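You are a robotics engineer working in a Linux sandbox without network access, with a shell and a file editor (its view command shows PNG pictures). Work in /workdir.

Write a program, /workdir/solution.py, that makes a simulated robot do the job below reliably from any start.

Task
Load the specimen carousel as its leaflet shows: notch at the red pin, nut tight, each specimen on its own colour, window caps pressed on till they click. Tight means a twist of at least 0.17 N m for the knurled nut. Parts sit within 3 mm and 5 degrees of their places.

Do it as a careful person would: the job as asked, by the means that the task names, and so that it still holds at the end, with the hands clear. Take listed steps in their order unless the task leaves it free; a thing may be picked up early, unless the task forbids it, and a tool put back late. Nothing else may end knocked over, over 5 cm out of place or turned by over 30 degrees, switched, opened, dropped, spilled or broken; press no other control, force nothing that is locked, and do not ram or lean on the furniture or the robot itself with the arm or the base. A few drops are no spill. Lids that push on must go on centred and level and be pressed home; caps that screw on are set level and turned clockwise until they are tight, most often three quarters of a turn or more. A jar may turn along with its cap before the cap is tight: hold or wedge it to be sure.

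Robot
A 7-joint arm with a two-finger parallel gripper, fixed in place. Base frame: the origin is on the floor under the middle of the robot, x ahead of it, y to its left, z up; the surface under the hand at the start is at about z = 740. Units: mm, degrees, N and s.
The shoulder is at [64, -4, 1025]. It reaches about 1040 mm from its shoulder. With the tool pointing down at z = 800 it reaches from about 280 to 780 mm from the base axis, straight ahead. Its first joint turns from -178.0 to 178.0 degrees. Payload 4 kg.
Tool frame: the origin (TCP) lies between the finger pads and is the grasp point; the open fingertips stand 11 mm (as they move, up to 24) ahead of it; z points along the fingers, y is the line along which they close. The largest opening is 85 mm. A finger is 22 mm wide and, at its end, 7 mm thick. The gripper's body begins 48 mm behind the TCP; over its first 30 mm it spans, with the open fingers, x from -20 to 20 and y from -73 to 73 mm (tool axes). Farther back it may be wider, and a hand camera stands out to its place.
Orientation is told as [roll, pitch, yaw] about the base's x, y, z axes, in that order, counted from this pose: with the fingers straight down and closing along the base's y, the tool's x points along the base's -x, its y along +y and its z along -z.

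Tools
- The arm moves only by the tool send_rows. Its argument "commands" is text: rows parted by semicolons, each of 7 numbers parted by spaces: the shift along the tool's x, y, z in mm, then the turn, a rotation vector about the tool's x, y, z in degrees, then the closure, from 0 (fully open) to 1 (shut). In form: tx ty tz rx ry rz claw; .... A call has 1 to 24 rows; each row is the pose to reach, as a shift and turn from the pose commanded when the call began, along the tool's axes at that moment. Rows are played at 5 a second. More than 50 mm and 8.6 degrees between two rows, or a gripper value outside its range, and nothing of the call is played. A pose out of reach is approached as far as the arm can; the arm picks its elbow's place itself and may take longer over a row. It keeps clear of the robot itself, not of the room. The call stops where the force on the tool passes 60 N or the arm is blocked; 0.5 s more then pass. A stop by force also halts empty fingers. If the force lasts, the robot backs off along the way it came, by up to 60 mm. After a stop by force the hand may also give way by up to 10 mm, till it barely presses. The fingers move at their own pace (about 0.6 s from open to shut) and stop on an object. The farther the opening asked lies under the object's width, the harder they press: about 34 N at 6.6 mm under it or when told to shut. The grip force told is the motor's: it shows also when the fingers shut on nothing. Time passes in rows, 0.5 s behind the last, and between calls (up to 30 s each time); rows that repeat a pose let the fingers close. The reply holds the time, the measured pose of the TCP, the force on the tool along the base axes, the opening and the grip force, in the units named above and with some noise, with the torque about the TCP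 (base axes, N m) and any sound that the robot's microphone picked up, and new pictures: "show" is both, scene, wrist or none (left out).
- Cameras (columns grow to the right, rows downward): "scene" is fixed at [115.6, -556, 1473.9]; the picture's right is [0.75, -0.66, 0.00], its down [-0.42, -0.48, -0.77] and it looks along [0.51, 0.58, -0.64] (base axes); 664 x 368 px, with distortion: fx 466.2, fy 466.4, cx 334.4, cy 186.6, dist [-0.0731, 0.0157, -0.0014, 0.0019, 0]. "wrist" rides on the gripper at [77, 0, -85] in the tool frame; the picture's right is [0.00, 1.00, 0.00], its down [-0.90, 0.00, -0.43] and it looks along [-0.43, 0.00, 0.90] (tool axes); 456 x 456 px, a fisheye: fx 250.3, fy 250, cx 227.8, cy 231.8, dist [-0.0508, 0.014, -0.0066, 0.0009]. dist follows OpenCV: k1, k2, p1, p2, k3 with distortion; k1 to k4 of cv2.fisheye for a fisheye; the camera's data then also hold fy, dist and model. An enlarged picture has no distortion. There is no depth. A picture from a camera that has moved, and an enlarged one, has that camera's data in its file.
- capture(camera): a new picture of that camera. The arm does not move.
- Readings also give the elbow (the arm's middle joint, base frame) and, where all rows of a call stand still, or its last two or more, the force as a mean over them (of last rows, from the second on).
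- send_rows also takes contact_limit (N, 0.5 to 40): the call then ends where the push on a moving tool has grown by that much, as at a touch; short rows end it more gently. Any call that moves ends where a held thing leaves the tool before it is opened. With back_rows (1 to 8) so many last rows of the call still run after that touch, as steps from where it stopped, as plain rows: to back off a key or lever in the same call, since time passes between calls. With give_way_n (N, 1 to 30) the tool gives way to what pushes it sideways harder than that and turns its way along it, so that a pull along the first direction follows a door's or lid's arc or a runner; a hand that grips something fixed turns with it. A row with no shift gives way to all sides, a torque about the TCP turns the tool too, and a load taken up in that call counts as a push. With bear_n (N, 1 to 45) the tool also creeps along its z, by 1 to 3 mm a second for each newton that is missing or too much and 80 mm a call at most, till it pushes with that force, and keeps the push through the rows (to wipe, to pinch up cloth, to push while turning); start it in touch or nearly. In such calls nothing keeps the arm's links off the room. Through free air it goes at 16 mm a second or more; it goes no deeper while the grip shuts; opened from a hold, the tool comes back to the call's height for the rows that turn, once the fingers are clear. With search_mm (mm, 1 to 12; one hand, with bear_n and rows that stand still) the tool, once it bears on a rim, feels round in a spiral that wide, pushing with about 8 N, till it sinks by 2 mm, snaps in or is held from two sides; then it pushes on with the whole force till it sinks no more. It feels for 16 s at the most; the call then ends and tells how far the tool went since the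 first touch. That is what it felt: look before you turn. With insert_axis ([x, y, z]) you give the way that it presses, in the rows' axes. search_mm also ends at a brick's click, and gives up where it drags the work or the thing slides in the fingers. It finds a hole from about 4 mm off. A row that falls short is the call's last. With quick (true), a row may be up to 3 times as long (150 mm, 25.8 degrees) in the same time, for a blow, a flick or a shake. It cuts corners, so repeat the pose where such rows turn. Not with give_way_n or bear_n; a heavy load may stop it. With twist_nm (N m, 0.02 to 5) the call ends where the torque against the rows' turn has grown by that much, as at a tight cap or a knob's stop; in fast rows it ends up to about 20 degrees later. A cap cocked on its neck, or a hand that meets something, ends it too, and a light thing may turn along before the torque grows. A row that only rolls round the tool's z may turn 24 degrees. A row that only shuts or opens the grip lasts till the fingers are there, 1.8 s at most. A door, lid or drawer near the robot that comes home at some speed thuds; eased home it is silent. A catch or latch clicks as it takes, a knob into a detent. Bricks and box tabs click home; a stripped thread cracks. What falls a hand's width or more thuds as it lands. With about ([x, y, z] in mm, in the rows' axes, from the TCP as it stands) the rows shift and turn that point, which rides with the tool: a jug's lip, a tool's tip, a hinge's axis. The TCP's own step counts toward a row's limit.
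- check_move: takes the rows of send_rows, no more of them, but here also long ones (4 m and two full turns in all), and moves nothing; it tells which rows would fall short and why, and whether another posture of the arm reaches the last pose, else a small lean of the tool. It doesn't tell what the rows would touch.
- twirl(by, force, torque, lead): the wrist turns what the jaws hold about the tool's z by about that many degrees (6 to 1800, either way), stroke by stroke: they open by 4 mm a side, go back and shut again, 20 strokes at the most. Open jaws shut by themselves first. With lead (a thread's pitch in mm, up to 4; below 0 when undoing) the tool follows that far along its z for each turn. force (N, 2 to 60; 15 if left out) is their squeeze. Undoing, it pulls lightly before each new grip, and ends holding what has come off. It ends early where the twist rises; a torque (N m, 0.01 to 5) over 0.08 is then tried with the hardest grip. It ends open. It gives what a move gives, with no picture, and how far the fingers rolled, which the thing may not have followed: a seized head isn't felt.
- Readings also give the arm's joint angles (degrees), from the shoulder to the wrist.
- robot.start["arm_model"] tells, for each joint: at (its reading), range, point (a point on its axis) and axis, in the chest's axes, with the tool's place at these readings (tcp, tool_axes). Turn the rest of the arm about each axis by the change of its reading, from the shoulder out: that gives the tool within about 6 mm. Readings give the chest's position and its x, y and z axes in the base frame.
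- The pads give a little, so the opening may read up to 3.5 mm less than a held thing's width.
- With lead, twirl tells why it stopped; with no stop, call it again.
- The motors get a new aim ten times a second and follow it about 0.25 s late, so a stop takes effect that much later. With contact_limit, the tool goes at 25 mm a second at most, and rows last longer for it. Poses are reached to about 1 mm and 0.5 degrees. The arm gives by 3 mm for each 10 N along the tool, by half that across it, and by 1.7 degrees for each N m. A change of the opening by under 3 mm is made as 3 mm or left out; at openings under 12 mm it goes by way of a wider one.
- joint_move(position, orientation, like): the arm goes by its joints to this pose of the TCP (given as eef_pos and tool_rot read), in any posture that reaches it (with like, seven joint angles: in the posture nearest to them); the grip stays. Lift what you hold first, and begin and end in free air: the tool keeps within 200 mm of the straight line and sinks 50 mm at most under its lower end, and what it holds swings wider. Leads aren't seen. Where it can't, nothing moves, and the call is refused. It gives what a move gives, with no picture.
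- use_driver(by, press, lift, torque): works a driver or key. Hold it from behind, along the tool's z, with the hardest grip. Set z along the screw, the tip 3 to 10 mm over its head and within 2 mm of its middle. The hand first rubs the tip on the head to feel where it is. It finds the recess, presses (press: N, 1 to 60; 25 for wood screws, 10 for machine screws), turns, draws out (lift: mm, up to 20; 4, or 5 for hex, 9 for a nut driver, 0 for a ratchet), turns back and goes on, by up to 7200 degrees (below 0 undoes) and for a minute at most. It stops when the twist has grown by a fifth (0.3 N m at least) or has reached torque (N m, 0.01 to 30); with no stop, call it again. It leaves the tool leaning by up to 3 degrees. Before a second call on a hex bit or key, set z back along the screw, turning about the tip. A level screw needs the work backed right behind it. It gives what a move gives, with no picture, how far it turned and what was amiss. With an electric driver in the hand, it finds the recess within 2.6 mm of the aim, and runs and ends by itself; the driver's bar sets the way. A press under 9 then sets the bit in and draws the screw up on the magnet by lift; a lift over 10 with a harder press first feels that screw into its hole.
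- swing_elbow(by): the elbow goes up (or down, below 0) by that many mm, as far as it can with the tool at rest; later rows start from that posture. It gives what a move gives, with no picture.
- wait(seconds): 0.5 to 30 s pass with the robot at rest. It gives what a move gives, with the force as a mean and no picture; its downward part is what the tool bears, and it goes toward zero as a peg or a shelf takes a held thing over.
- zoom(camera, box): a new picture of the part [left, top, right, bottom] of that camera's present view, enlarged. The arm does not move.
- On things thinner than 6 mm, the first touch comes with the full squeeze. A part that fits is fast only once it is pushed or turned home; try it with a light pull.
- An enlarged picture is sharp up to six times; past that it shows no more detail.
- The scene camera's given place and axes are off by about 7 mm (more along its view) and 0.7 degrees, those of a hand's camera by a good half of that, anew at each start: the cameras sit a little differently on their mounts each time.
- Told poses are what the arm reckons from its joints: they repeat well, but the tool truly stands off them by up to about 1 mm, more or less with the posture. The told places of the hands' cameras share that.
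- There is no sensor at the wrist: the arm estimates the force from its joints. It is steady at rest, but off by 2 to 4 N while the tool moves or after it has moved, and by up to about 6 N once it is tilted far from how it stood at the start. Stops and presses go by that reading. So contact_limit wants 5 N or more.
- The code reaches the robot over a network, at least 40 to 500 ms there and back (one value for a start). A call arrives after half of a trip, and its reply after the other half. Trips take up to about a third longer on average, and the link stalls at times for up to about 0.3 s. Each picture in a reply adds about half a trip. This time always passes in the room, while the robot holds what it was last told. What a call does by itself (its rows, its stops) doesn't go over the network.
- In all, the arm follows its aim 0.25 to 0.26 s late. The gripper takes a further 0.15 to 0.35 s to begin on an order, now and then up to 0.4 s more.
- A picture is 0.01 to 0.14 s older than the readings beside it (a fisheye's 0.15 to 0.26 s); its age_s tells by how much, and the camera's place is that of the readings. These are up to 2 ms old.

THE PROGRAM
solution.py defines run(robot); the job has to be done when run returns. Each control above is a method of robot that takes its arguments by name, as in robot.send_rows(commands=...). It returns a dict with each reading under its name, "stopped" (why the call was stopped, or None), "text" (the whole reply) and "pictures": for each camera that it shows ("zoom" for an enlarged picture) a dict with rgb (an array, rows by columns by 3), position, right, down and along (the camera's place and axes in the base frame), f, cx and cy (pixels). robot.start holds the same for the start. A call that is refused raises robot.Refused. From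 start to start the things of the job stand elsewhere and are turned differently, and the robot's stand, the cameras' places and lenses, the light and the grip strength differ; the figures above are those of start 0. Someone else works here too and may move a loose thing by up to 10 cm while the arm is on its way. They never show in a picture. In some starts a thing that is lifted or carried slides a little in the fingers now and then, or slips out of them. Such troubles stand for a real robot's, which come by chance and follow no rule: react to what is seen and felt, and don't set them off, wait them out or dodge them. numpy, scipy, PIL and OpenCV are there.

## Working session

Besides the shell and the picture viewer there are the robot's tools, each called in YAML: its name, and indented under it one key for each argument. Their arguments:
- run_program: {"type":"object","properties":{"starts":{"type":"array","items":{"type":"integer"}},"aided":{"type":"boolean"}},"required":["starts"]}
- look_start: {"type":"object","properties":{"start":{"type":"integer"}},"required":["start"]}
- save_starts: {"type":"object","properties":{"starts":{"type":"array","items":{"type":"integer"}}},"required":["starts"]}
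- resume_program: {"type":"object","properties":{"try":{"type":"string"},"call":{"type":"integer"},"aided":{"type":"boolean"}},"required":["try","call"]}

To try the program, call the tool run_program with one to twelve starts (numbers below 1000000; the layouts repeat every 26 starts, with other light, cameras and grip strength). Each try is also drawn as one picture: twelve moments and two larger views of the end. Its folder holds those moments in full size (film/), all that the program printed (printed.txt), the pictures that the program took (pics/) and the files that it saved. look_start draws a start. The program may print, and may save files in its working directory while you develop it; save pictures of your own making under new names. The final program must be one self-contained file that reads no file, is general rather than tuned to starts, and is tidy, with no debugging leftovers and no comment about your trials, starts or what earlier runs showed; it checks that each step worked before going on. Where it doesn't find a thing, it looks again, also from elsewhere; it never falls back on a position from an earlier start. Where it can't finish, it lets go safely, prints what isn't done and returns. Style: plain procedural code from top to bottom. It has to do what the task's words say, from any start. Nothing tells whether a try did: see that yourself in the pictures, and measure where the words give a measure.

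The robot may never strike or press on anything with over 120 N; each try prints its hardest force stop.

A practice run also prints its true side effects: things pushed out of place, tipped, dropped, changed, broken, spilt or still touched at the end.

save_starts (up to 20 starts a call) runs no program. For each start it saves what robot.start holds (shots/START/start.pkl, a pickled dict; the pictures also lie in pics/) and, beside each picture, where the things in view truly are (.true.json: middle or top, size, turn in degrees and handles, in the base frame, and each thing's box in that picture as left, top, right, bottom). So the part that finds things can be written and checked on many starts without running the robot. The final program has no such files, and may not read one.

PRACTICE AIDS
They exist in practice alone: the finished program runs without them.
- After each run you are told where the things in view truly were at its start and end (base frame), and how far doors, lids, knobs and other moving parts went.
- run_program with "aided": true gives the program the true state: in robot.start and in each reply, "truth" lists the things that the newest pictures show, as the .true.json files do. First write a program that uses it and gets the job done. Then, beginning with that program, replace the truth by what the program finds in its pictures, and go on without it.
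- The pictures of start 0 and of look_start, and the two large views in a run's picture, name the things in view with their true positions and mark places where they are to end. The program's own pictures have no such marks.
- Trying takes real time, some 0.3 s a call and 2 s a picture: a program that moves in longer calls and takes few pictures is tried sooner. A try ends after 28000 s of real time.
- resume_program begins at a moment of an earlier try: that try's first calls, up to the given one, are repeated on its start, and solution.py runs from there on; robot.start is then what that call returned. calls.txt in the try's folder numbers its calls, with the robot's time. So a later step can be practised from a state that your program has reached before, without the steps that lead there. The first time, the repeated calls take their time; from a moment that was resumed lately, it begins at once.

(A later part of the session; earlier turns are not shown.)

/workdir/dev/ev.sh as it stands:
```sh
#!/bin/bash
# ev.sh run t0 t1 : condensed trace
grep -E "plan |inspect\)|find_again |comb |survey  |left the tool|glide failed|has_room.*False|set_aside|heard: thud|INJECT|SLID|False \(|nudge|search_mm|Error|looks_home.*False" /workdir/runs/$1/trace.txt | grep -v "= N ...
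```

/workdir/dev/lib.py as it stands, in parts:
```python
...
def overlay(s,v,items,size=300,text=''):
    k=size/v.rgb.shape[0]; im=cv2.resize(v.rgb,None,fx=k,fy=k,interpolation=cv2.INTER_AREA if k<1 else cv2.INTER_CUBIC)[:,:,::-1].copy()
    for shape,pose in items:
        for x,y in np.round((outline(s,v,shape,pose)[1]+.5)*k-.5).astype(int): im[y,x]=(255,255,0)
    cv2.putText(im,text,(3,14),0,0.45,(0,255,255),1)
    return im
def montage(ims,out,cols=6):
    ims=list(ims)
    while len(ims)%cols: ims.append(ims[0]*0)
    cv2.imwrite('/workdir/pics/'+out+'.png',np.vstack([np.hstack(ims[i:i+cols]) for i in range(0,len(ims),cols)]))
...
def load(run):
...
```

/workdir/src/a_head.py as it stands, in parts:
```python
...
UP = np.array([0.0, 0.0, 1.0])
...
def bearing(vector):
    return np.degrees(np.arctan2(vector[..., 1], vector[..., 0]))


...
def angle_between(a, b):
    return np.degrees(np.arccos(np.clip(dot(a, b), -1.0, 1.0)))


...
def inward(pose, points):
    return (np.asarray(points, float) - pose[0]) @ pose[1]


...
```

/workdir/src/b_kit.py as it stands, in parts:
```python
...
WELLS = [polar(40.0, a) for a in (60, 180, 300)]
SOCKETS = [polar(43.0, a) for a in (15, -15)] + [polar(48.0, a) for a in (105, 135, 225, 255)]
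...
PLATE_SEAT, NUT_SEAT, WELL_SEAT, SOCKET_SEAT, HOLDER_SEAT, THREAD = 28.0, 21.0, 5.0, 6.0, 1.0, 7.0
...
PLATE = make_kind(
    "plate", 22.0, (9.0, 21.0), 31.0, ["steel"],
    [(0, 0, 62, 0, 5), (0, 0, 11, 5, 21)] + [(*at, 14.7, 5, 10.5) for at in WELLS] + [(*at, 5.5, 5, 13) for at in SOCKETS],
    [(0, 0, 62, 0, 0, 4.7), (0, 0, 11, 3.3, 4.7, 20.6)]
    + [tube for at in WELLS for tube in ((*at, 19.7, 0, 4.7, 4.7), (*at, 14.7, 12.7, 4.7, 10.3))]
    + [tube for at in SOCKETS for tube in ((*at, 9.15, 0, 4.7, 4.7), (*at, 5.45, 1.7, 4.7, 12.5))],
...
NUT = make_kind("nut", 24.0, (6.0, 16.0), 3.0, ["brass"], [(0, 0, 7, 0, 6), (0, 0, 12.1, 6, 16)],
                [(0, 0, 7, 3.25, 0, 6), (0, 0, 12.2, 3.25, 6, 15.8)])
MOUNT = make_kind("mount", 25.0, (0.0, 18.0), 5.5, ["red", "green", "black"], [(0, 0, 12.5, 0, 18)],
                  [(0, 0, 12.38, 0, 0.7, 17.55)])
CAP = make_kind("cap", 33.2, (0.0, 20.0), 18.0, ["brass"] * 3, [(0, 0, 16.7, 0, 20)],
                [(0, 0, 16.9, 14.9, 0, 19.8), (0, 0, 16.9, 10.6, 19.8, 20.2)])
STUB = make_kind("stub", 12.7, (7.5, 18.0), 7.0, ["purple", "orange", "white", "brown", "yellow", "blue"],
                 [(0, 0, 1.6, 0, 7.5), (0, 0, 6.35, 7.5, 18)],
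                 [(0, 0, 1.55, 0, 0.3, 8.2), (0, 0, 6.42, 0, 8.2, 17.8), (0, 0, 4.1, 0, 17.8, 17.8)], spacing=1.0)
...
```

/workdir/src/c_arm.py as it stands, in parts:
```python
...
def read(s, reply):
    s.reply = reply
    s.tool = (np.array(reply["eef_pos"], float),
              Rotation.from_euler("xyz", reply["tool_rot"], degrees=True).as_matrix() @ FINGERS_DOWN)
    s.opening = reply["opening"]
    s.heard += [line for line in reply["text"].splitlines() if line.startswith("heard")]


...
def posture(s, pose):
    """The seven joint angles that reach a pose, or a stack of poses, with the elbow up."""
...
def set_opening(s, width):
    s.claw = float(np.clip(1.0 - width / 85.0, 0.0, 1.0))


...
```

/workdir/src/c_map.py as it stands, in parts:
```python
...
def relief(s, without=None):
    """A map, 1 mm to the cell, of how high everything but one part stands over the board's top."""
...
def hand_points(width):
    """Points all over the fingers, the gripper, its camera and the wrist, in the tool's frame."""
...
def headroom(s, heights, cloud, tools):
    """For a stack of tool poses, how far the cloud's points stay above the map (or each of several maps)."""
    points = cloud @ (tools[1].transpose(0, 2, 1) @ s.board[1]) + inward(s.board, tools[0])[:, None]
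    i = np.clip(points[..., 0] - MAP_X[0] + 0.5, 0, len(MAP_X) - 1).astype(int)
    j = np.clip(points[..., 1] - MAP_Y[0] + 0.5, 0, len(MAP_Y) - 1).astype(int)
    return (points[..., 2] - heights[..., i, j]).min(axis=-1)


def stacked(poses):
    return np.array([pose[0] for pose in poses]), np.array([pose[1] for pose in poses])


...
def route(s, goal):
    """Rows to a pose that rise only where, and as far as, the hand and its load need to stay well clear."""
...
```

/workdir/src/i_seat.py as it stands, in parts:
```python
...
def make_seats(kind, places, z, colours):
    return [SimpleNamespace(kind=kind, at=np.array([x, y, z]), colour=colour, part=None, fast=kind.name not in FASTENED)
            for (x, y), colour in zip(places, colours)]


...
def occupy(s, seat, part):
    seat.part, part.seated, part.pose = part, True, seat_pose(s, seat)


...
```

View /workdir/runs/012_start4/film.png

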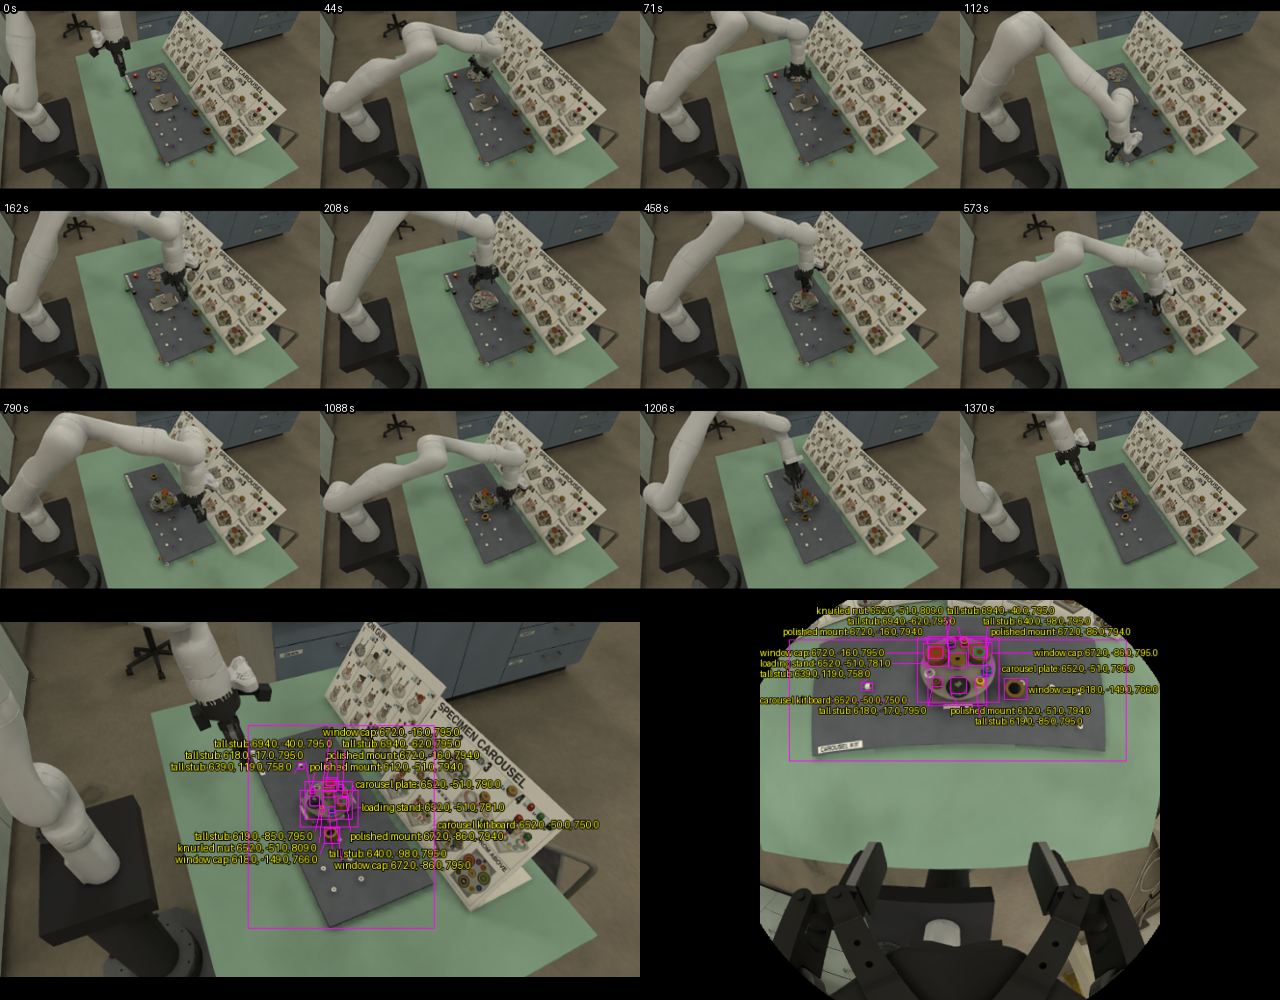

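```bash
cd /workdir && cat >> dev/lib.py <<'E'
def mkpart(kind,pose,seated=False): return SimpleNamespace(kind=kind,pose=pose,tones=np.zeros(len(kind.colours)),hold=None,gap=4.5,seated=seated)
def seat_all(s,upto):
    s.seats=make_seats(PLATE,[(0,0)],0.0,[0])+make_seats(NUT,[(0,0)],NUT_SEAT,[0])+make_seats(MOUNT,WELLS,WELL_SEAT,range(3))+make_seats(CAP,WELLS,WELL_SEAT,range(3))+make_seats(STUB,SOCKETS,SOCKET_SEAT,range(6))
    s.parts=[]
    for i,seat in enumerate(s.seats):
        if i in upto:
            p=mkpart(seat.kind,None); s.parts.append(p); occupy(s,seat,p)
E
cat > dev/t_pop.py <<'E'
exec(open('/workdir/dev/lib.py').read())
s=load('012_start4'); seat_all(s,range(10))
print(sorted(n for n in s.views if 428<n<450))
s.aim=s.views[440].tool; s.opening=85; set_opening(s,21.7)
rows=route(s,s.views[442].tool)
H=relief(s)
for r in [s.aim]+rows:
    print(inward(s.board,r[0]), angle_between(r[1][:,2],-UP).round(), bearing(r[1][:,0]).round(), headroom(s,H,hand_points(85),stacked([r])), headroom(s,H,hand_points(22),stacked([r])), posture(s,r).round())
ims=[overlay(s,s.views[n],[],300,str(n)) for n in sorted(s.views) if 408<n<456]
montage(ims,'pop',6)
E
python dev/t_pop.py
```

```text
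[430, 432, 434, 437, 440, 442, 448]
[-95.6   99.26  70.3 ] 15.0 30.0 [54.01] [43.4] [11. 48.  0. 79.  9. 66. 15.]
[-95.6   99.26  70.3 ] 15.0 29.0 [54.01] [43.4] [11. 48.  0. 79.  9. 66. 15.]
[-95.6   99.26  70.3 ] 15.0 30.0 [54.01] [43.4] [11. 48.  0. 79.  9. 66. 15.]
[-83.34  74.42  74.07] 13.0 24.0 [39.69] [47.17] [ 8. 47.  0. 78.  9. 65. 12.]
[-70.06  47.5   73.69] 11.0 18.0 [12.14] [35.44] [ 4. 47.  0. 78.  8. 64. 11.]
[-56.78  20.58  73.3 ] 9.0 13.0 [27.07] [-3.65] [ 1. 48.  0. 77.  7. 62.  9.]
[-44.52  -4.27  80.13] 7.0 7.0 [31.93] [1.08] [-3. 48.  0. 75.  6. 63.  7.]
[-32.26 -29.11  91.43] 6.0 2.0 [24.84] [13.37] [-6. 48.  0. 72.  5. 64.  5.]
[-18.98 -56.03  90.96] 4.0 -4.0 [12.57] [25.14] [-9. 49.  0. 69.  3. 64.  4.]
[ -5.7  -82.95  89.92] 2.0 -9.0 [24.9] [38.45] [-12.  50.   0.  66.   2.  64.   2.]
[   6.55 -107.79   76.59] 0.0 -15.0 [33.01] [52.79] [-15.  53.   0.  63.  -0.  63.   0.]
[   6.55 -107.79   66.7 ] 0.0 -15.0 [23.13] [42.91] [-15.  54.   0.  64.  -0.  62.   0.]
[   6.55 -107.79   66.7 ] 0.0 -15.0 [23.13] [42.91] [-15.  54.   0.  64.  -0.  62.   0.]
```

View /workdir/pics/pop.png

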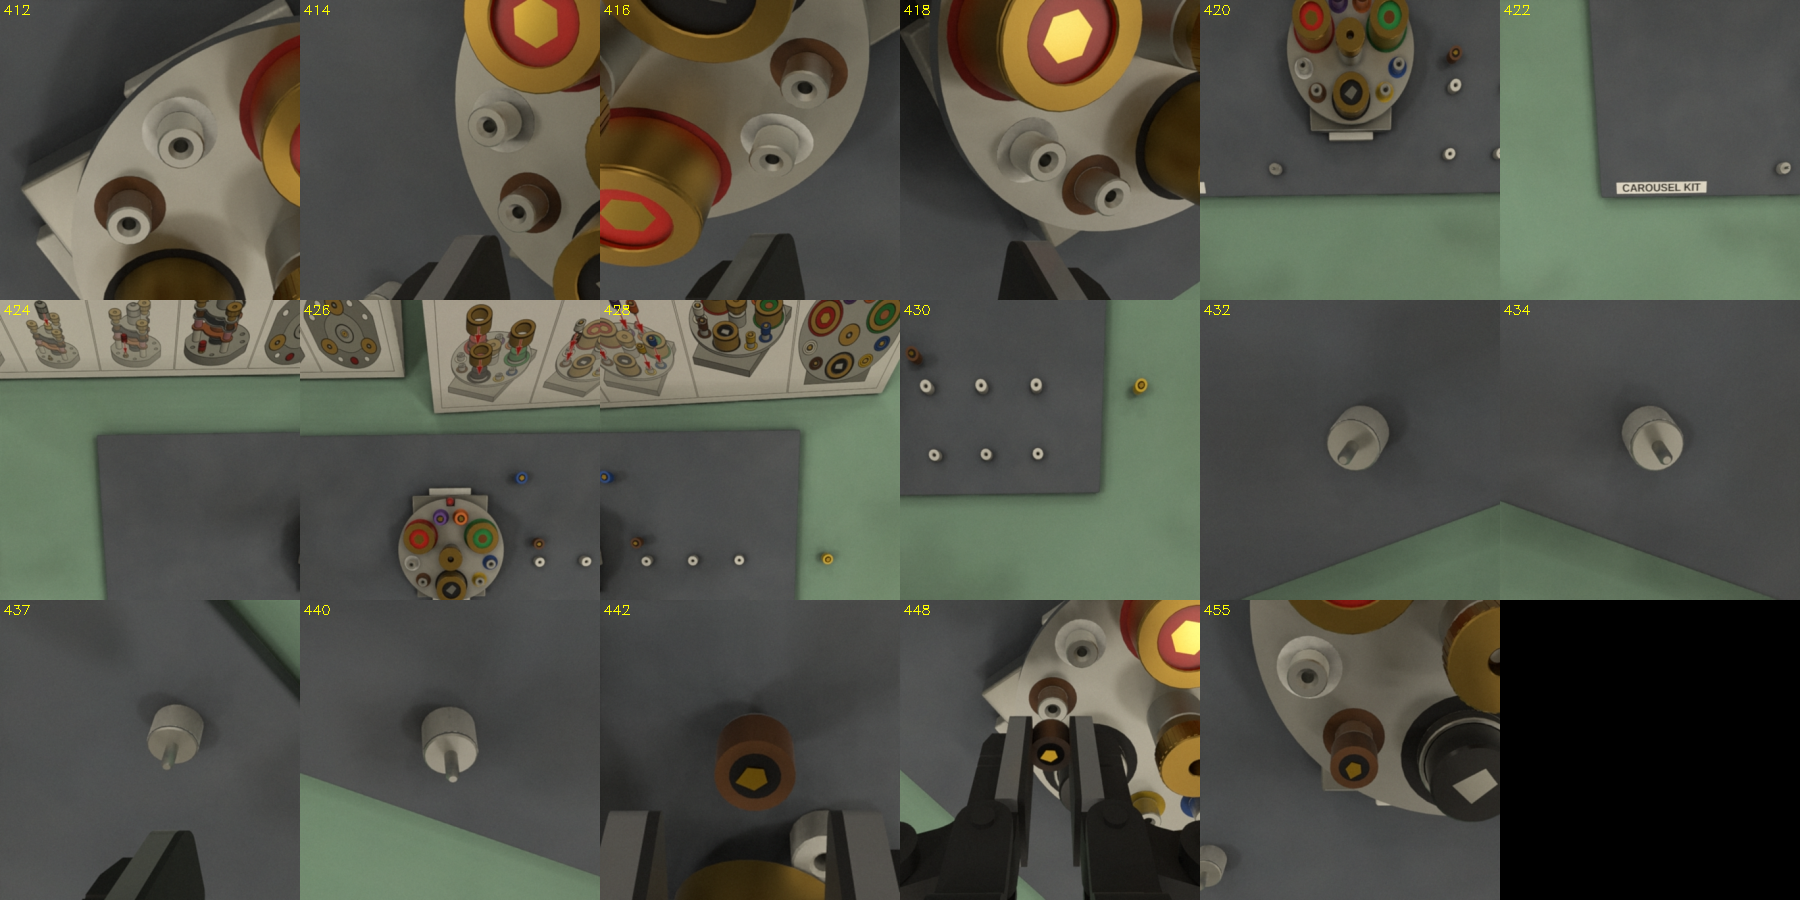

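```bash
cd /workdir && awk '$1>=1104 && $1<=1400' runs/012_start4/trace.txt | grep -v "match \|carousel shift\|= \[v" | sed 's/  */ /g' | cut -c1-250 | head -70
```

```text
 1109.1 looks_home seat(stub blue) [v511 v513] -> True 
 1109.1 = True (confirm) 
 1109.1 = None (carry) 
 1109.1 plan 54.8 goal(final=False entry=0.0 drop=11 b[-212.4 8.6 5.4] tilt 90.0@-107) pitch 135 inhand [-7.5 -0. 23. ] j [ 26. 47. 0. 132. -52. -44. 1.] [22. 55. 0. 99. 38. 64. 23.]
 1109.1 carry <stub white 0.20 b[-104.9 89.1 18. ] tilt 180.0@42 err[ 1. -0.1 -0. ] ttilt 180> seat(stub white) ([-9.9 -4.6 -8.8] lean 135) ([440.5 -39.3 757.4] lean 90) goal(final=False entry=0.0 drop=11 b[-212.4 8.6 5.4] tilt 90.0@-107)
 1109.1 pick <stub white 0.20 b[-104.9 89.1 18. ] tilt 180.0@42 err[ 1. -0.1 -0. ] ttilt 180> ([-9.9 -4.6 -8.8] lean 135)
 1127.8 #516 send_rows {'contact_limit': 10} p [539.6, 45.7, 790.2] F [-2.1, 0.5, 0.1] open 21.5 q [65, 61, 58, 133, 19, -24, -83] 
 1129.5 #517 send_rows {'contact_limit': 8} p [539.3, 45.7, 779.1] F [-1.8, 2.6, 1.7] open 21.5 q [64, 62, 56, 133, 18, -25, -83] 
 1133.8 = True (pick) 
 1133.8 put ([440.5 -39.3 757.4] lean 90) goal(final=False entry=0.0 drop=11 b[-212.4 8.6 5.4] tilt 90.0@-107)
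 1139.3 measure_hold 
 1139.3 hold shift [0.85, 0.29, 0.01] turn [-0.1 0. -0.2] share 0.91 err[ 0.3 0. -1. ] ttilt 91 
 1139.3 has_room ([442.8 -31.1 769.2] lean 45) -> True 
 1139.3 insert ([440.5 -39.3 757.4] lean 90) goal(final=False entry=0.0 drop=11 b[-212.4 8.6 5.4] tilt 90.0@-107)
 1140.6 #523 send_rows {'contact_limit': 7} p [443.1, -31.0, 768.8] F [-1.0, 2.4, 2.0] open 12.8 q [22, 55, 0, 99, 37, 64, 23] 
 1142.6 = True (insert) 
 1142.6 = True (put) 
 1145.3 find_again <stub white 0.20 b[-212.4 8.6 -5.6] tilt 90.0@-107 err[-3.1 -9.9 0.4] ttilt 90> True
 1145.3 inspect [stub] [437.9 -47.9 746.4]
 1162.8 = <stub white 0.08 b[-208.1 19. -5.7] tilt 90.0@-108 err[1.3 0.4 0.3] ttilt 90> (inspect) 
 1162.8 = None (find_again) 
 1162.8 = None (carry) 
 1162.8 plan 30.4 goal(final=True entry=7.0 drop=0.0 b[-12. 45.4 34. ] tilt 0.0@91) pitch 45 inhand [ 5. 0. 23.] j [-40. 51. 0. 114. -56. 52. -17.] [ 23. 61. 0. 69. 45. 73. -130.]
 1162.8 carry <stub white 0.08 b[-208.1 19. -5.7] tilt 90.0@-108 err[1.3 0.4 0.3] ttilt 90> seat(stub white) ([ 5.1 19.1 25.5] lean 45) ([641.4 -4.8 786. ] lean 180) goal(final=True entry=7.0 drop=0.0 b[-12. 45.4 34. ] tilt 0.0@91)
 1162.8 pick <stub white 0.08 b[-208.1 19. -5.7] tilt 90.0@-108 err[1.3 0.4 0.3] ttilt 90> ([ 5.1 19.1 25.5] lean 45)
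 1193.8 #539 send_rows {'contact_limit': 10} p [436.6, -52.7, 777.9] F [0.8, 0.7, -1.4] open 22.0 q [-44, 50, -5, 114, -52, 50, -22] 
 1195.5 #540 send_rows {'contact_limit': 8} p [437.1, -53.9, 766.8] F [1.0, 0.6, -0.5] open 22.0 q [-44, 51, -5, 114, -52, 49, -20] 
 1200.0 = True (pick) 
 1200.0 put ([641.4 -4.8 786. ] lean 180) goal(final=True entry=7.0 drop=0.0 b[-12. 45.4 34. ] tilt 0.0@91)
 1204.3 measure_hold 
 1204.3 hold shift [0.61, -0.74, 2.84] turn [-0.2 14.7 -0.3] share 0.97 err[ 1.5 -2.2 -0.7] ttilt 1 SLID
 1204.3 has_room ([638.6 12.7 818.5] lean 30) -> True 
 1204.3 insert ([640.9 -4.7 786. ] lean 180) goal(final=True entry=7.0 drop=0.0 b[-12. 45.4 34. ] tilt 0.0@91)
 1205.9 #546 send_rows {'contact_limit': 7} p [639.2, 13.1, 825.0] F [-1.6, 2.2, 1.7] open 12.5 q [37, 58, 41, 74, -5, 59, -94] stopped in row 7: touch
 1207.8 #547 send_rows {'bear_n': 14, 'search_mm': 4, 'insert_axis': [-0.5015, 0.006, 0.8651]} p [639.6, 20.4, 817.4] F [-1.2, 1.5, 0.6] open 12.5 q [38, 60, 42, 74, -4, 59, -96] the tool went since the first touch: [0.6, 7.4, -7.5] | stopped in row 
 1214.0 = True (insert) 
 1214.0 = True (put) 
 1216.7 confirm <stub white 0.08 b[-12. 45.4 34. ] tilt 0.0@91 err[23.4 12.2 0. ] ttilt 0> seat(stub white)
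 1224.2 looks_home seat(stub white) [v551 v553] -> False 
 1224.2 = False (confirm) 
 1224.2 find_again <stub white 0.08 b[-12.5 45.5 34. ] tilt 0.0@96 err[22.9 12.3 -0. ] ttilt 0> False
 1224.2 inspect [stub] [640.9 -4.7 795. ]
 1237.8 = <stub white 0.21 b[-12.1 45.1 41.1] tilt 177.5@121 err[ 23. 12.3 -10.9] ttilt 0> (inspect) 
 1237.8 survey [[-130 0] [-130 250] [70 250] [70 0] [70 -250] [-130 -250]]
 1257.8 take_stock [v563 v565 v567 v569 v571 v573]
 1257.8 find_spots [v563 v565 v567 v569 v571 v573] [<plate steel 0.06 b[ 0.1 -0.8 28. ] tilt 0.0@96 err[ 0.9 -0.2 0.5] ttilt 0> <mount red 0.23 b[19.9 33.9 33. ] tilt 0.0@96 err[ 1.2 -0.7 -0. ] ttilt 0> <mount green 0.11 b[ 20.2 -35.4 33. ] tilt 0.0@
 1257.8 inspect [stub] [641. -4.7 784.1]
 1271.8 = <stub white 0.22 b[-12. 45.2 40.7] tilt 178.1@95 err[ 23.3 12.3 -11.3] ttilt 0> (inspect) 
 1271.8 = None (take_stock) 
 1271.8 = None (find_again) 5cpu
 1271.8 = None (carry) 6cpu
 1271.8 plan 60.0 None
 1271.8 plan 60.0 None
 1271.8 plan 23.1 goal(final=True entry=7.0 drop=0.0 b[-33.8 -34.9 34. ] tilt 0.0@96) pitch 30 inhand [-7.5 0. 22. ] j [-40. 72. 0. 62. -40. 94. 149.] [-25. 43. 0. 99. -50. 38. -70.]
 1271.8 carry <stub yellow 0.16 b[-129. -59.3 6.3] tilt 90.0@-88 err[ 0.6 -0.2 0.3] ttilt 90> seat(stub yellow) ([ 0. 17.5 28. ] lean 30) ([618.7 -84.8 786. ] lean 180) goal(final=True entry=7.0 drop=0.0 b[-33.8 -34.9 34. ] tilt 0.0@96)
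 1271.8 pick <stub yellow 0.16 b[-129. -59.3 6.3] tilt 90.0@-88 err[ 0.6 -0.2 0.3] ttilt 90> ([ 0. 17.5 28. ] lean 30)
 1309.0 #585 send_rows {'contact_limit': 10} p [523.6, -135.5, 787.7] F [1.6, 0.8, 0.6] open 21.5 q [-62, 85, -59, 61, 10, 86, 115] 
 1310.7 #586 send_rows {'contact_limit': 8} p [523.9, -135.2, 775.2] F [2.4, -0.6, -0.1] open 21.5 q [-62, 86, -59, 61, 11, 85, 116] 
 1315.0 = True (pick) 
 1315.0 put ([618.7 -84.8 786. ] lean 180) goal(final=True entry=7.0 drop=0.0 b[-33.8 -34.9 34. ] tilt 0.0@96)
 1323.8 measure_hold 
 1323.8 hold shift [-0.96, -0.38, -0.0] turn [ 0. -0. -0.] share 0.86 err[ 0.3 -0.4 0.5] ttilt 0 
 1323.8 has_room ([606.4 -96.6 813.6] lean 30) -> True 
 1323.8 insert ([619.4 -84.4 786. ] lean 180) goal(final=True entry=7.0 drop=0.0 b[-33.8 -34.9 34. ] tilt 0.0@96)
 1325.2 #593 send_rows {'contact_limit': 7} p [606.6, -97.3, 814.2] F [-2.1, 1.4, 4.8] open 12.5 q [-28, 44, -4, 99, -46, 36, -73] 
 1328.4 = True (insert) 
 1328.4 = True (put) 
 1331.1 confirm <stub yellow 0.16 b[-33.8 -34.9 34. ] tilt 0.0@96 err[-0.3 0.2 -0. ] ttilt 0> seat(stub yellow)
 1338.3 looks_home seat(stub yellow) [v598 v600] -> True 
 1338.3 = True (confirm) 
```

```bash
cd /workdir && for r in runs/011_* runs/012_*; do awk -v r=$r '/ plan /{p=$0; sub(/.*pitch/,"pitch",p); sub(/ j .*/,"",p)} / pick  </{k=$3" tilt "; match($0,/tilt [0-9.]+/); k=$3" "substr($0,RSTART,RLENGTH)} /hold shift/{ if ($0 ~ /SLID/ || k !~ /tilt 0\.0/) {l=$0; sub(/.*hold shift/,"",l); print substr(r,6), $1, k, p, l}}' $r/trace.txt; done | sed 's/  */ /g' | cut -c1-200
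```

```text
011_start0 848.9 <stub tilt 180.0 pitch 135 inhand [-7.5 0. 23. ] [-1.79, -0.22, 2.5] turn [ 0. 3.9 -1. ] share 0.93 err[-0.3 2.8 -0.2] ttilt 89
011_start0 945.4 <stub tilt 90.0 pitch 90 inhand [ 0. 0. 21.] [-0.97, 0.23, -0.0] turn [0. 0. 1.2] share 0.87 err[-0.2 -0.6 0.2] ttilt 90
011_start0 999.3 <stub tilt 90.0 pitch 30 inhand [-7.5 -0. 22. ] [-2.95, -0.75, 4.78] turn [ 0.2 -1.8 1.7] share 0.92 err[ 4.6 3.4 -1.7] ttilt 0
011_start12 677.3 <mount tilt 180.0 pitch 120 inhand [-7.5 -0. 20.6] [0.41, 0.17, 0.02] turn [-0. 0. -0.6] share 0.97 err[0.4 0.2 0.3] ttilt 90
011_start12 748.2 <mount tilt 90.0 pitch 60 inhand [-2.5 0. 20.6] [-0.75, 0.32, -0.02] turn [-0. 0. -0.5] share 0.97 err[-0.2 -0.7 -1.6] ttilt 0
011_start12 839.9 <mount tilt 90.0 pitch 45 inhand [-0. 0. 23.6] [0.92, 0.22, 0.0] turn [ 0. 0. -1.5] share 0.90 err[1.1 0.4 0.1] ttilt 1
011_start12 1200.9 <stub tilt 180.0 pitch 135 inhand [-7.5 -0. 23. ] [-1.67, 0.36, 2.4] turn [ 0. -0. -0.6] share 0.93 err[-0.5 3.3 0.5] ttilt 90
011_start12 1254.6 <stub tilt 90.0 pitch 90 inhand [ 0. -0. 21.] [-1.97, 0.23, 2.26] turn [-0. 3.4 0. ] share 0.86 err[-2.8 -1.1 -2.8] ttilt 90
011_start12 1305.5 <stub tilt 90.0 pitch 30 inhand [-7.5 -0. 22. ] [-3.12, -0.45, 5.31] turn [ 0.1 -1.2 0.7] share 0.93 err[ 4.1 -4.5 -1.2] ttilt 0
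011_start3 496.4 <mount tilt 90.0 pitch 60 inhand [-2.5 0. 20.6] [-0.85, -0.43, 0.0] turn [0. 0. 0.] share 0.98 err[ 0.1 0.3 -1.3] ttilt 0
011_start3 630.5 <cap tilt 30.4 pitch 45 inhand [ 5. 0. 21.] [-0.56, -0.77, 0.01] turn [ 0. 0. -0.1] share 0.97 err[-0.2 -0. -0.2] ttilt 0
011_start6 589.3 <cap tilt 27.8 pitch 45 inhand [ 5. 0. 21.] [-0.41, -0.43, 0.01] turn [ 0. 0. -0.2] share 0.96 err[-0.7 0.3 -0.2] ttilt 0
011_start7 279.1 <nut tilt 180.0 pitch 120 inhand [-7.5 0. 22.7] [-0.57, -0.07, -0.01] turn [ 0. -0. -0.5] share 0.94 err[ 0.1 0.9 -0.2] ttilt 90
011_start7 773.7 <cap tilt 29.7 pitch 45 inhand [ 5. 0. 21.] [2.12, 0.76, -0.16] turn [ 0. 7.6 -0.3] share 0.90 err[ 0.1 -0.5 -1.3] ttilt 1
011_start7 776.7 <cap tilt 29.7 pitch 45 inhand [ 5. 0. 21.] [-0.23, -0.11, -0.0] turn [-0. -0. 0.1] share 0.91 err[ 0. -0.8 -0.9] ttilt 1
011_start7 1367.0 <stub tilt 90.0 pitch 90 inhand [ 0. 0. 21.] [-2.99, 0.83, 3.38] turn [-0. -0.3 0.3] share 0.84 err[-2.8 0.2 -3.1] ttilt 90
011_start7 1432.1 <stub tilt 90.0 pitch 30 inhand [-7.5 0. 22. ] [-1.36, 0.82, 2.27] turn [-0.1 -0.9 -0.5] share 0.96 err[-2.6 0.3 -0.9] ttilt 0
012_start2 417.1 <nut tilt 58.5 pitch 60 inhand [-5. 0. 18.7] [-0.46, 0.42, -0.0] turn [-0. -0. 1.] share 0.96 err[ 0.1 -0.5 -1.2] ttilt 1 
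012_start2 850.1 <mount tilt 90.0 pitch 90 inhand [-0. 0. 20.6] [-1.43, -0.13, 0.0] turn [0. 0. 0.9] share 0.91 err[-0.3 -1.2 0.4] ttilt 90 
012_start2 928.0 <mount tilt 90.0 pitch 60 inhand [-2.5 -0. 20.6] [0.17, 0.67, -0.0] turn [ 0. 0. -0.2] share 0.96 err[ 0. -1.1 -1.3] ttilt 0 
012_start35 212.0 <plate tilt 0.0 pitch 0 inhand [ 0. 0. 20.8] [-0.02, 0.67, 3.81] turn [-0. 0.5 0.1] share 0.88 err[ 0.4 -0.2 -0.7] ttilt 0 SLID
012_start35 1074.1 <stub tilt 90.0 pitch 90 inhand [ 0. 0. 21.] [0.35, 0.28, 0.0] turn [ 0. -0. 0.] share 0.85 err[-0.8 -0.6 -0.5] ttilt 90 
012_start35 1126.8 <stub tilt 90.0 pitch 30 inhand [-7.5 -0. 22. ] [0.11, -0.47, 0.0] turn [ 1. 0. -1.] share 0.86 err[-0.8 0.7 0.7] ttilt 2 
012_start35 1274.6 <stub tilt 90.0 pitch 90 inhand [-5. -0. 21.] [-1.23, 0.76, -0.0] turn [ 0. 0. -0.4] share 0.88 err[-0.7 -0.9 -0.2] ttilt 90 
012_start35 1350.2 <stub tilt 90.0 pitch 30 inhand [-7.5 -0. 22. ] [0.43, -0.43, 0.0] turn [-0. 0. 0.] share 0.87 err[ 0.2 -2. 0.3] ttilt 0 
012_start4 747.2 <cap tilt 90.0 pitch 60 inhand [-2.5 0. 21. ] [-0.37, -0.6, 0.02] turn [0. 0.1 0.6] share 0.93 err[0.9 0.5 0.9] ttilt 0 
012_start4 1139.3 <stub tilt 180.0 pitch 135 inhand [-7.5 -0. 23. ] [0.85, 0.29, 0.01] turn [-0.1 0. -0.2] share 0.91 err[ 0.3 0. -1. ] ttilt 91 
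012_start4 1204.3 <stub tilt 90.0 pitch 45 inhand [ 5. 0. 23.] [0.61, -0.74, 2.84] turn [-0.2 14.7 -0.3] share 0.97 err[ 1.5 -2.2 -0.7] ttilt 1 SLID
012_start4 1323.8 <stub tilt 90.0 pitch 30 inhand [-7.5 0. 22. ] [-0.96, -0.38, -0.0] turn [ 0. -0. -0.] share 0.86 err[ 0.3 -0.4 0.5] ttilt 0 
012_start8 904.8 <cap tilt 26.2 pitch 45 inhand [-5. 0. 21.] [2.65, -0.55, 2.34] turn [-0.5 18.2 -0.4] share 0.95 err[ 2.3 4. -0.7] ttilt 2 SLID
```

```bash
cd /workdir && cat runs/012_start8/printed.txt | head; tail -3 runs/012_start8/calls.txt; ls runs/012_start8/pics | wc -l; for r in runs/01[12]_*; do echo $r $(wc -l < $r/calls.txt) $(grep -c zoom $r/calls.txt); done; awk '$1>=860 && $1<=1400' runs/012_start8/trace.txt | grep -v "match \|carousel shift\|= \[v" | sed 's/  */ /g' | cut -c1-250 | head -60; nproc; free -g
```

```text
515 1181.4 s send_rows
516 1181.6 s zoom
517 1214.0 s send_rows
414
runs/011_start0 418 124
runs/011_start12 552 173
runs/011_start3 390 110
runs/011_start6 367 104
runs/011_start7 622 207
runs/011_start9 233 100
runs/012_start2 655 253
runs/012_start35 571 187
runs/012_start4 601 194
runs/012_start8 517 205
 862.6 confirm <cap brass 0.19 b[ 18.4 -34.3 33. ] tilt 0.0@154 err[ 0.1 0.9 -1. ] ttilt 0> seat(cap brass)
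 862.6 press seat(cap brass)
 867.4 #349 send_rows {'contact_limit': 6} p [671.9, -33.6, 830.7] F [-1.4, 1.0, 3.6] open 22.1 q [12, 55, 34, 66, -30, 68, -40] stopped in row 8: touch
 869.7 #350 send_rows {'bear_n': 30} p [672.2, -33.9, 829.5] F [-9.4, 2.4, 29.2] open 19.9 q [12, 55, 34, 66, -30, 67, -40] heard: snap
 872.4 #351 send_rows {} p [672.4, -33.1, 848.2] F [0.0, 1.9, 0.3] open 22.5 q [12, 54, 34, 64, -29, 70, -40] stopped in row 4: the held thing left the tool; the commanded pose is now the measured one
 873.8 glide failed #351 ([672.2 -33.9 874.5] lean 0) ([672.4 -33.1 848.2] lean 0) [11.9, 53.8, 33.8, 64.4, -28.6, 69.6, -40.5] stopped in row 4: the held thing left the tool; the commanded pose is now the measured one
 874.9 = True (press) 
 881.8 looks_home seat(cap brass) [v354 v356] -> True 
 881.8 = True (confirm) 
 881.8 = None (carry) 
 881.8 plan 12.2 goal(final=False entry=0.0 drop=0 b[ 20. 200. 0.] tilt 0.0@-100) pitch 45 inhand [-5. 0. 21.] j [-18. 76. 0. 25. 18. 73. -77.] [ 28. 50. 0. 109. -44. -28. 20.]
 881.8 carry <cap brass 0.16 b[ 90.9 -318.8 -4.6] tilt 26.2@-92 err[0.5 3. 0.4] ttilt 25> seat(cap brass) ([ 0. 11.3 28.4] lean 45) ([673.7 201.2 752. ] lean 180) goal(final=False entry=0.0 drop=0 b[ 20. 200. 0.] tilt 0.0@-100)
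 881.8 pick <cap brass 0.16 b[ 90.9 -318.8 -4.6] tilt 26.2@-92 err[0.5 3. 0.4] ttilt 25> ([ 0. 11.3 28.4] lean 45)
 889.8 #359 send_rows {'contact_limit': 10} p [745.3, -320.4, 789.8] F [-0.5, 0.1, -0.3] open 42.4 q [-11, 77, 42, 24, -24, 77, -67] 
 891.9 #360 send_rows {'contact_limit': 8} p [744.8, -319.9, 777.6] F [1.0, 0.7, 1.2] open 42.4 q [-10, 77, 41, 27, -24, 74, -66] 
 897.1 = True (pick) 
 897.1 put ([673.7 201.2 752. ] lean 180) goal(final=False entry=0.0 drop=0 b[ 20. 200. 0.] tilt 0.0@-100)
 904.8 measure_hold 
 904.8 hold shift [2.65, -0.55, 2.34] turn [-0.5 18.2 -0.4] share 0.95 err[ 2.3 4. -0.7] ttilt 2 SLID
 904.8 has_room ([665.2 200.4 784.1] lean 27) -> True 
 904.8 insert ([673.7 201.2 752. ] lean 180) goal(final=False entry=0.0 drop=0 b[ 20. 200. 0.] tilt 0.0@-100)
 906.9 #367 send_rows {'contact_limit': 7} p [665.5, 200.9, 787.3] F [-0.3, 0.7, 1.3] open 33.2 q [35, 48, 20, 95, -20, 14, -7] stopped in row 4: touch
 908.5 = True (insert) 
 908.5 = True (put) 
 911.6 find_again <cap brass 0.16 b[ 20. 200. 0.] tilt 0.0@-100 err[2.7 2.2 0. ] ttilt 0> True
 911.6 inspect [cap] [673.7 201.2 762. ]
 918.0 = <cap brass 0.23 b[ 16.2 199.7 -0. ] tilt 0.0@12 err[-1.1 1.9 -0. ] ttilt 0> (inspect) 
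 918.0 = None (find_again) 
 918.0 = None (carry) 
 918.0 plan 2.2 goal(final=True entry=18.0 drop=0.0 b[19.3 35.2 33. ] tilt 0.0@149) pitch 0 inhand [ 2.5 -0. 22. ] j [18. 59. 0. 59. -0. 62. 2.] [ 4. 53. 0. 65. 0. 61. -69.]
 918.0 carry <cap brass 0.23 b[ 16.2 199.7 -0. ] tilt 0.0@12 err[-1.1 1.9 -0. ] ttilt 0> seat(cap brass) ([-2.3 -0.9 32. ] lean 0) ([673. 36.4 785. ] lean 180) goal(final=True entry=18.0 drop=0.0 b[19.3 35.2 33. ] tilt 0.0@149)
 918.0 pick <cap brass 0.23 b[ 16.2 199.7 -0. ] tilt 0.0@12 err[-1.1 1.9 -0. ] ttilt 0> ([-2.3 -0.9 32. ] lean 0)
 922.9 #376 send_rows {'contact_limit': 10} p [668.5, 200.2, 795.8] F [-1.0, 1.2, 2.6] open 42.0 q [24, 59, 14, 58, -14, 65, 10] 
 925.1 #377 send_rows {'contact_limit': 8} p [667.1, 200.2, 784.0] F [-0.3, 0.7, 2.3] open 42.0 q [24, 59, 14, 59, -14, 63, 9] 
 930.1 = True (pick) 
 930.1 put ([673. 36.4 785. ] lean 180) goal(final=True entry=18.0 drop=0.0 b[19.3 35.2 33. ] tilt 0.0@149)
 933.9 measure_hold 
 933.9 hold shift [-0.51, -0.52, 0.0] turn [-0. -0. -0.] share 0.92 err[ 0.1 2.1 -0.1] ttilt 1 
 933.9 has_room ([671.5 38.8 817.2] lean 0) -> True 
 933.9 insert ([673. 36.7 785. ] lean 180) goal(final=True entry=18.0 drop=0.0 b[19.3 35.2 33. ] tilt 0.0@149)
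 935.7 #383 send_rows {'contact_limit': 7} p [672.0, 38.7, 818.2] F [-1.9, 1.3, 5.6] open 34.4 q [18, 55, 32, 67, -29, 65, -52] 
 940.5 = True (insert) 
 940.5 = True (put) 
 943.8 confirm <cap brass 0.23 b[19.3 35.2 33. ] tilt 0.0@149 err[-0. 1.4 -1. ] ttilt 0> seat(cap brass)
 943.8 press seat(cap brass)
 948.6 #388 send_rows {'contact_limit': 6} p [673.0, 36.9, 830.8] F [-1.7, 0.6, 3.2] open 22.5 q [5, 52, 4, 64, -3, 63, 58] stopped in row 8: touch
 951.0 #389 send_rows {'bear_n': 30} p [673.8, 36.2, 829.5] F [-9.5, 0.5, 30.0] open 19.9 q [5, 52, 3, 64, -3, 63, 58] heard: snap
 953.8 #390 send_rows {} p [672.3, 36.7, 847.6] F [-1.0, 0.6, -0.2] open 21.6 q [5, 51, 3, 64, -3, 65, 58] stopped in row 4: the held thing left the tool; the commanded pose is now the measured one
 955.0 glide failed #390 ([673.8 36.2 874.5] lean 0) ([672.3 36.7 847.6] lean 0) [4.7, 51.1, 3.1, 63.6, -2.7, 65.3, 57.8] stopped in row 4: the held thing left the tool; the commanded pose is now the measured one
 956.2 = True (press) 
 963.8 looks_home seat(cap brass) [v393 v395] -> True 
 963.8 = True (confirm) 
 963.8 = None (carry) 
 963.8 survey [[-60 -135] [-60 135] [60 135] [60 400] [-200 400] [-260 135] [-260 -135] [-200 -400] [60 -400] [60 -135]]
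 997.5 take_stock [v397 v399 v401 v403 v405 v407 v409 v411 v413 v415]
 997.5 find_spots [v397 v399 v401 v403 v405 v407 v409 v411 v413 v415] [<plate steel 0.08 b[-1.3 1. 27.9] tilt 0.0@135 err[-0.6 2.2 0.4] ttilt 0> <mount red 0.21 b[19.1 35.4 32.9] tilt 0.0@135 err[-0.2 1.6 -0.1] ttilt 0> <mount black 0.07 b[-41.3 1.4 
 997.5 inspect [cap] [615.2 -56.9 761. ]
 1005.7 = None (inspect) 
 1005.7 inspect [cap] [645.5 -67.8 761. ]
 1011.9 = None (inspect) 
2
               total        used        free      shared  buff/cache   available
Mem:               3           0           3           0           0           3
Swap:              0           0           0
```

```bash
cd /workdir && awk '$1>=1011' runs/012_start8/trace.txt | grep -v "match \|carousel shift\|= \[v" | sed 's/  */ /g' | cut -c1-250 | head -40; grep -n "INJECT" runs/012_start8/trace.txt; cat runs/012_start8/printed.txt; ls -la runs/012_start8 runs/012_start2 | head -30
```

```text
 [574.4 -11.4 752. ]
 [574.4 1.6 752. ]
 [574.4 14.6 752. ]
 [574.4 27.6 752. ]
 [587.4 -50.4 752. ]
 [587.4 -37.4 752. ]
 [587.4 -24.4 752. ]
 [587.4 -11.4 752. ]
 [587.4 1.6 752. ]
 [587.4 14.6 752. ]
 [587.4 27.6 752. ]
 [587.3 40.6 752. ]
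 [587.3 53.6 752. ]
 [600.4 -63.4 752. ]
 [600.4 -50.4 752. ]
 [600.4 -37.4 752. ]
 [600.4 -24.4 752. ]
 [600.4 -11.4 752. ]
 [600.4 1.6 752. ]
 [600.4 14.6 752. ]
 [600.4 27.6 752. ]
 [600.3 40.6 752. ]
 [600.3 53.6 752. ]
 [600.3 66.6 752. ]
 [613.4 -63.4 752. ]
 [613.4 -50.4 752. ]
 [613.4 -37.4 752. ]
 [613.4 -24.4 752. ]
 [613.4 -11.4 752. ]
 [613.4 1.6 752. ]
 [613.4 14.6 752. ]
 [613.4 27.6 752. ]
 [613.3 40.6 752. ]
 [613.3 53.6 752. ]
 [613.3 66.6 752. ]
 [626.4 -76.4 752. ]
 [626.4 -63.4 752. ]
 [626.4 -50.4 752. ]
 [626.4 -37.4 752. ]
 [626.4 -24.4 752. ]
125:  483.5     INJECT b[ 18.7 -34.1  74.8] tilt 0.3@129
175:  575.7     INJECT b[ 47.8 -44.4  65.4] tilt 0.2@-43
runs/012_start2:
total 57184
drwxr-xr-x  4 agent agent     4096 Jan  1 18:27 .
drwxr-xr-x 31 agent agent     4096 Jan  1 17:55 ..
-rw-r--r--  1 agent agent    13250 Jan  1  1970 calls.txt
drwxr-xr-x  2 agent agent     4096 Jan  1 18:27 film
-rw-r--r--  1 agent agent  1369911 Jan  1  1970 film.png
-rw-r--r--  1 agent agent 56983879 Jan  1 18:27 log.pkl
drwxr-xr-x  2 agent agent    20480 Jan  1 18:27 pics
-rw-r--r--  1 agent agent      322 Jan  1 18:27 printed.txt
-rw-r--r--  1 agent agent    77855 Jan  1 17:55 solution.py
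-rw-r--r--  1 agent agent    51307 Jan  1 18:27 trace.txt

runs/012_start8:
total 1504
drwxr-xr-x  4 agent agent    4096 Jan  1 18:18 .
drwxr-xr-x 31 agent agent    4096 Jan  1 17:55 ..
-rw-r--r--  1 agent agent   10278 Jan  1  1970 calls.txt
drwxr-xr-x  2 agent agent    4096 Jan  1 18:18 film
-rw-r--r--  1 agent agent 1367692 Jan  1  1970 film.png
drwxr-xr-x  2 agent agent   20480 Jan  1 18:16 pics
-rw-r--r--  1 agent agent       0 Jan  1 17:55 printed.txt
-rw-r--r--  1 agent agent   77855 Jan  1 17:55 solution.py
-rw-r--r--  1 agent agent   39406 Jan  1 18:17 trace.txt
```

```bash
cd /workdir && grep -v "^ *\[" runs/012_start8/trace.txt | awk '$1>=1011' | grep -v "match \|carousel shift\|= \[v" | sed 's/  */ /g' | cut -c1-250 | head -40; dev/ev.sh 012_start8 470 860 200; du -sh runs; df -h /workdir | tail -1
```

```text
 1011.9 = None (inspect) 
 1011.9 inspect [cap] [714. -99.2 761. ]
 1018.5 = None (inspect) 
 1018.5 inspect [cap] [684.4 316. 761. ]
 1023.0 #430 send_rows {} p [671.1, 290.6, 820.3] F [-0.9, 1.8, 1.0] open 85.3 q [175, -80, 96, 56, 70, 82, -3] out of reach, approached as far as the arm can: row 7 (row 7: joint 1 at its end (1 is at the shoulder); short by 4.0 mm and 3.0 degrees)
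 1026.2 glide failed #430 ([683. 313.6 823.3] lean 0) ([671.1 290.6 820.3] lean 13) [175.4, -79.5, 95.5, 55.6, 70.2, 81.6, -3.4] None
 1026.2 #431 send_rows {} p [671.8, 289.2, 833.6] F [-0.3, 2.6, 1.1] open 85.3 q [176, -78, 95, 55, 70, 83, -3] out of reach, approached as far as the arm can: row 1 (row 1: joint 1 at its end (1 is at the shoulder); short by 23.0 mm and 0.0 degrees)
 1027.1 glide failed #431 ([ 671.1 290.6 1040. ] lean 13) ([671.8 289.2 833.6] lean 13) [175.5, -78.4, 95.2, 54.7, 69.5, 82.7, -2.9] None
 1027.1 #432 joint_move p [454.1, 0.9, 1040.2] F [-0.4, 1.0, 1.4] open 85.3 q [3, 6, 3, 103, 0, 62, 0] 
 1035.8 swing_to ([ 453.7 1.2 1040. ] lean 10) -> True 
 1039.8 = None (inspect) 
 1039.8 inspect [cap] [513.5 176.5 761. ]
 1047.1 = None (inspect) 
 1047.1 inspect [cap] [513.5 167.9 761. ]
 1053.3 = None (inspect) 
 1053.3 inspect [cap] [513.4 159.3 761. ]
 1059.6 = None (inspect) 
 1059.6 inspect [cap] [513.8 50.9 761. ]
 1067.1 = None (inspect) 
 1067.1 inspect [cap] [513.8 42.3 761. ]
 1073.4 = None (inspect) 
 1073.4 inspect [cap] [513.1 -80.8 761. ]
 1080.2 = None (inspect) 
 1080.2 inspect [cap] [513.2 -95.8 761. ]
 1086.4 = None (inspect) 
 1086.4 inspect [cap] [ 513.2 -104.3 761. ]
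 1092.6 = None (inspect) 
 1092.6 inspect [cap] [ 513.2 -117.2 761. ]
 1098.8 = None (inspect) 
 1098.8 inspect [cap] [ 513.3 -132.2 761. ]
 1105.0 = None (inspect) 
 1105.0 inspect [cap] [ 513.4 -176.5 761. ]
 1112.8 = None (inspect) 
 1112.8 inspect [cap] [ 513.4 -203. 761. ]
 1119.7 = None (inspect) 
 1119.7 inspect [cap] [ 513.5 -221.6 761. ]
 1128.7 = None (inspect) 
 1128.7 inspect [cap] [ 513.5 -230.2 761. ]
 1135.5 = None (inspect) 
 1135.5 inspect [cap] [ 513.5 -238.8 761. ]
 483.5 INJECT b[ 18.7 -34.1 74.8] tilt 0.3@129
 487.8 = False (put) 
 487.8 find_again <mount green 0.20 b[ 18.6 -33.6 99.1] tilt 0.4@118 err[ 0.3 2.7 66.1] ttilt 0> False
 493.6 = <mount green 0.14 b[ 19.1 -34.4 33.2] tilt 0.1@143 err[0.8 1.9 0.2] ttilt 0> (inspect) 
 493.6 survey
 520.9 = <mount green 0.12 b[ 18.5 -34.5 32.3] tilt 0.3@30 err[ 0.2 1.7 -0.7] ttilt 0> (inspect) 
 529.5 plan 2.7 goal(final=True entry=5.5 drop=0.0 b[-40.9 1. 33.1] tilt 0.0@153) pitch 0 inhand [ 0. 0. 23.6] j [20. 49. 0. 83. 0. 48. -0.] [ 0. 46. 0. 81. 0. 53. -1.]
 561.2 plan 2.3 goal(final=True entry=18.0 drop=0.0 b[19.3 34.9 33. ] tilt 0.0@154) pitch 0 inhand [-2.5 0. 22. ] j [-10. 66. 0. 44. 0. 70. -0.] [ 3. 53. 0. 65. 0. 62. -84.]
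 575.7 INJECT b[ 47.8 -44.4 65.4] tilt 0.2@-43
 580.0 = False (put) 
 580.0 find_again <cap brass 0.18 b[ 47.2 -43.8 89.1] tilt 0.1@-43 err[-12.1 57.4 89.1] ttilt 180> False
 587.1 survey
 615.6 = <stub blue 0.21 b[ 29.5 -65.5 0. ] tilt 0.0@-162 err[ 0.2 1.7 -0. ] ttilt 0> (inspect) 
 650.2 survey
 757.1 comb
 757.1 survey
 837.7 plan 2.2 goal(final=True entry=18.0 drop=0.0 b[ 18.4 -34.3 33. ] tilt 0.0@154) pitch 0 inhand [ 0. 0. 22.] j [-15. 74. 0. 24. 0. 82. -0.] [-3. 53. 0. 65. 0. 61. 72.]
1.5G	runs
/dev/vda        252G  2.9G   79G   4% /
```

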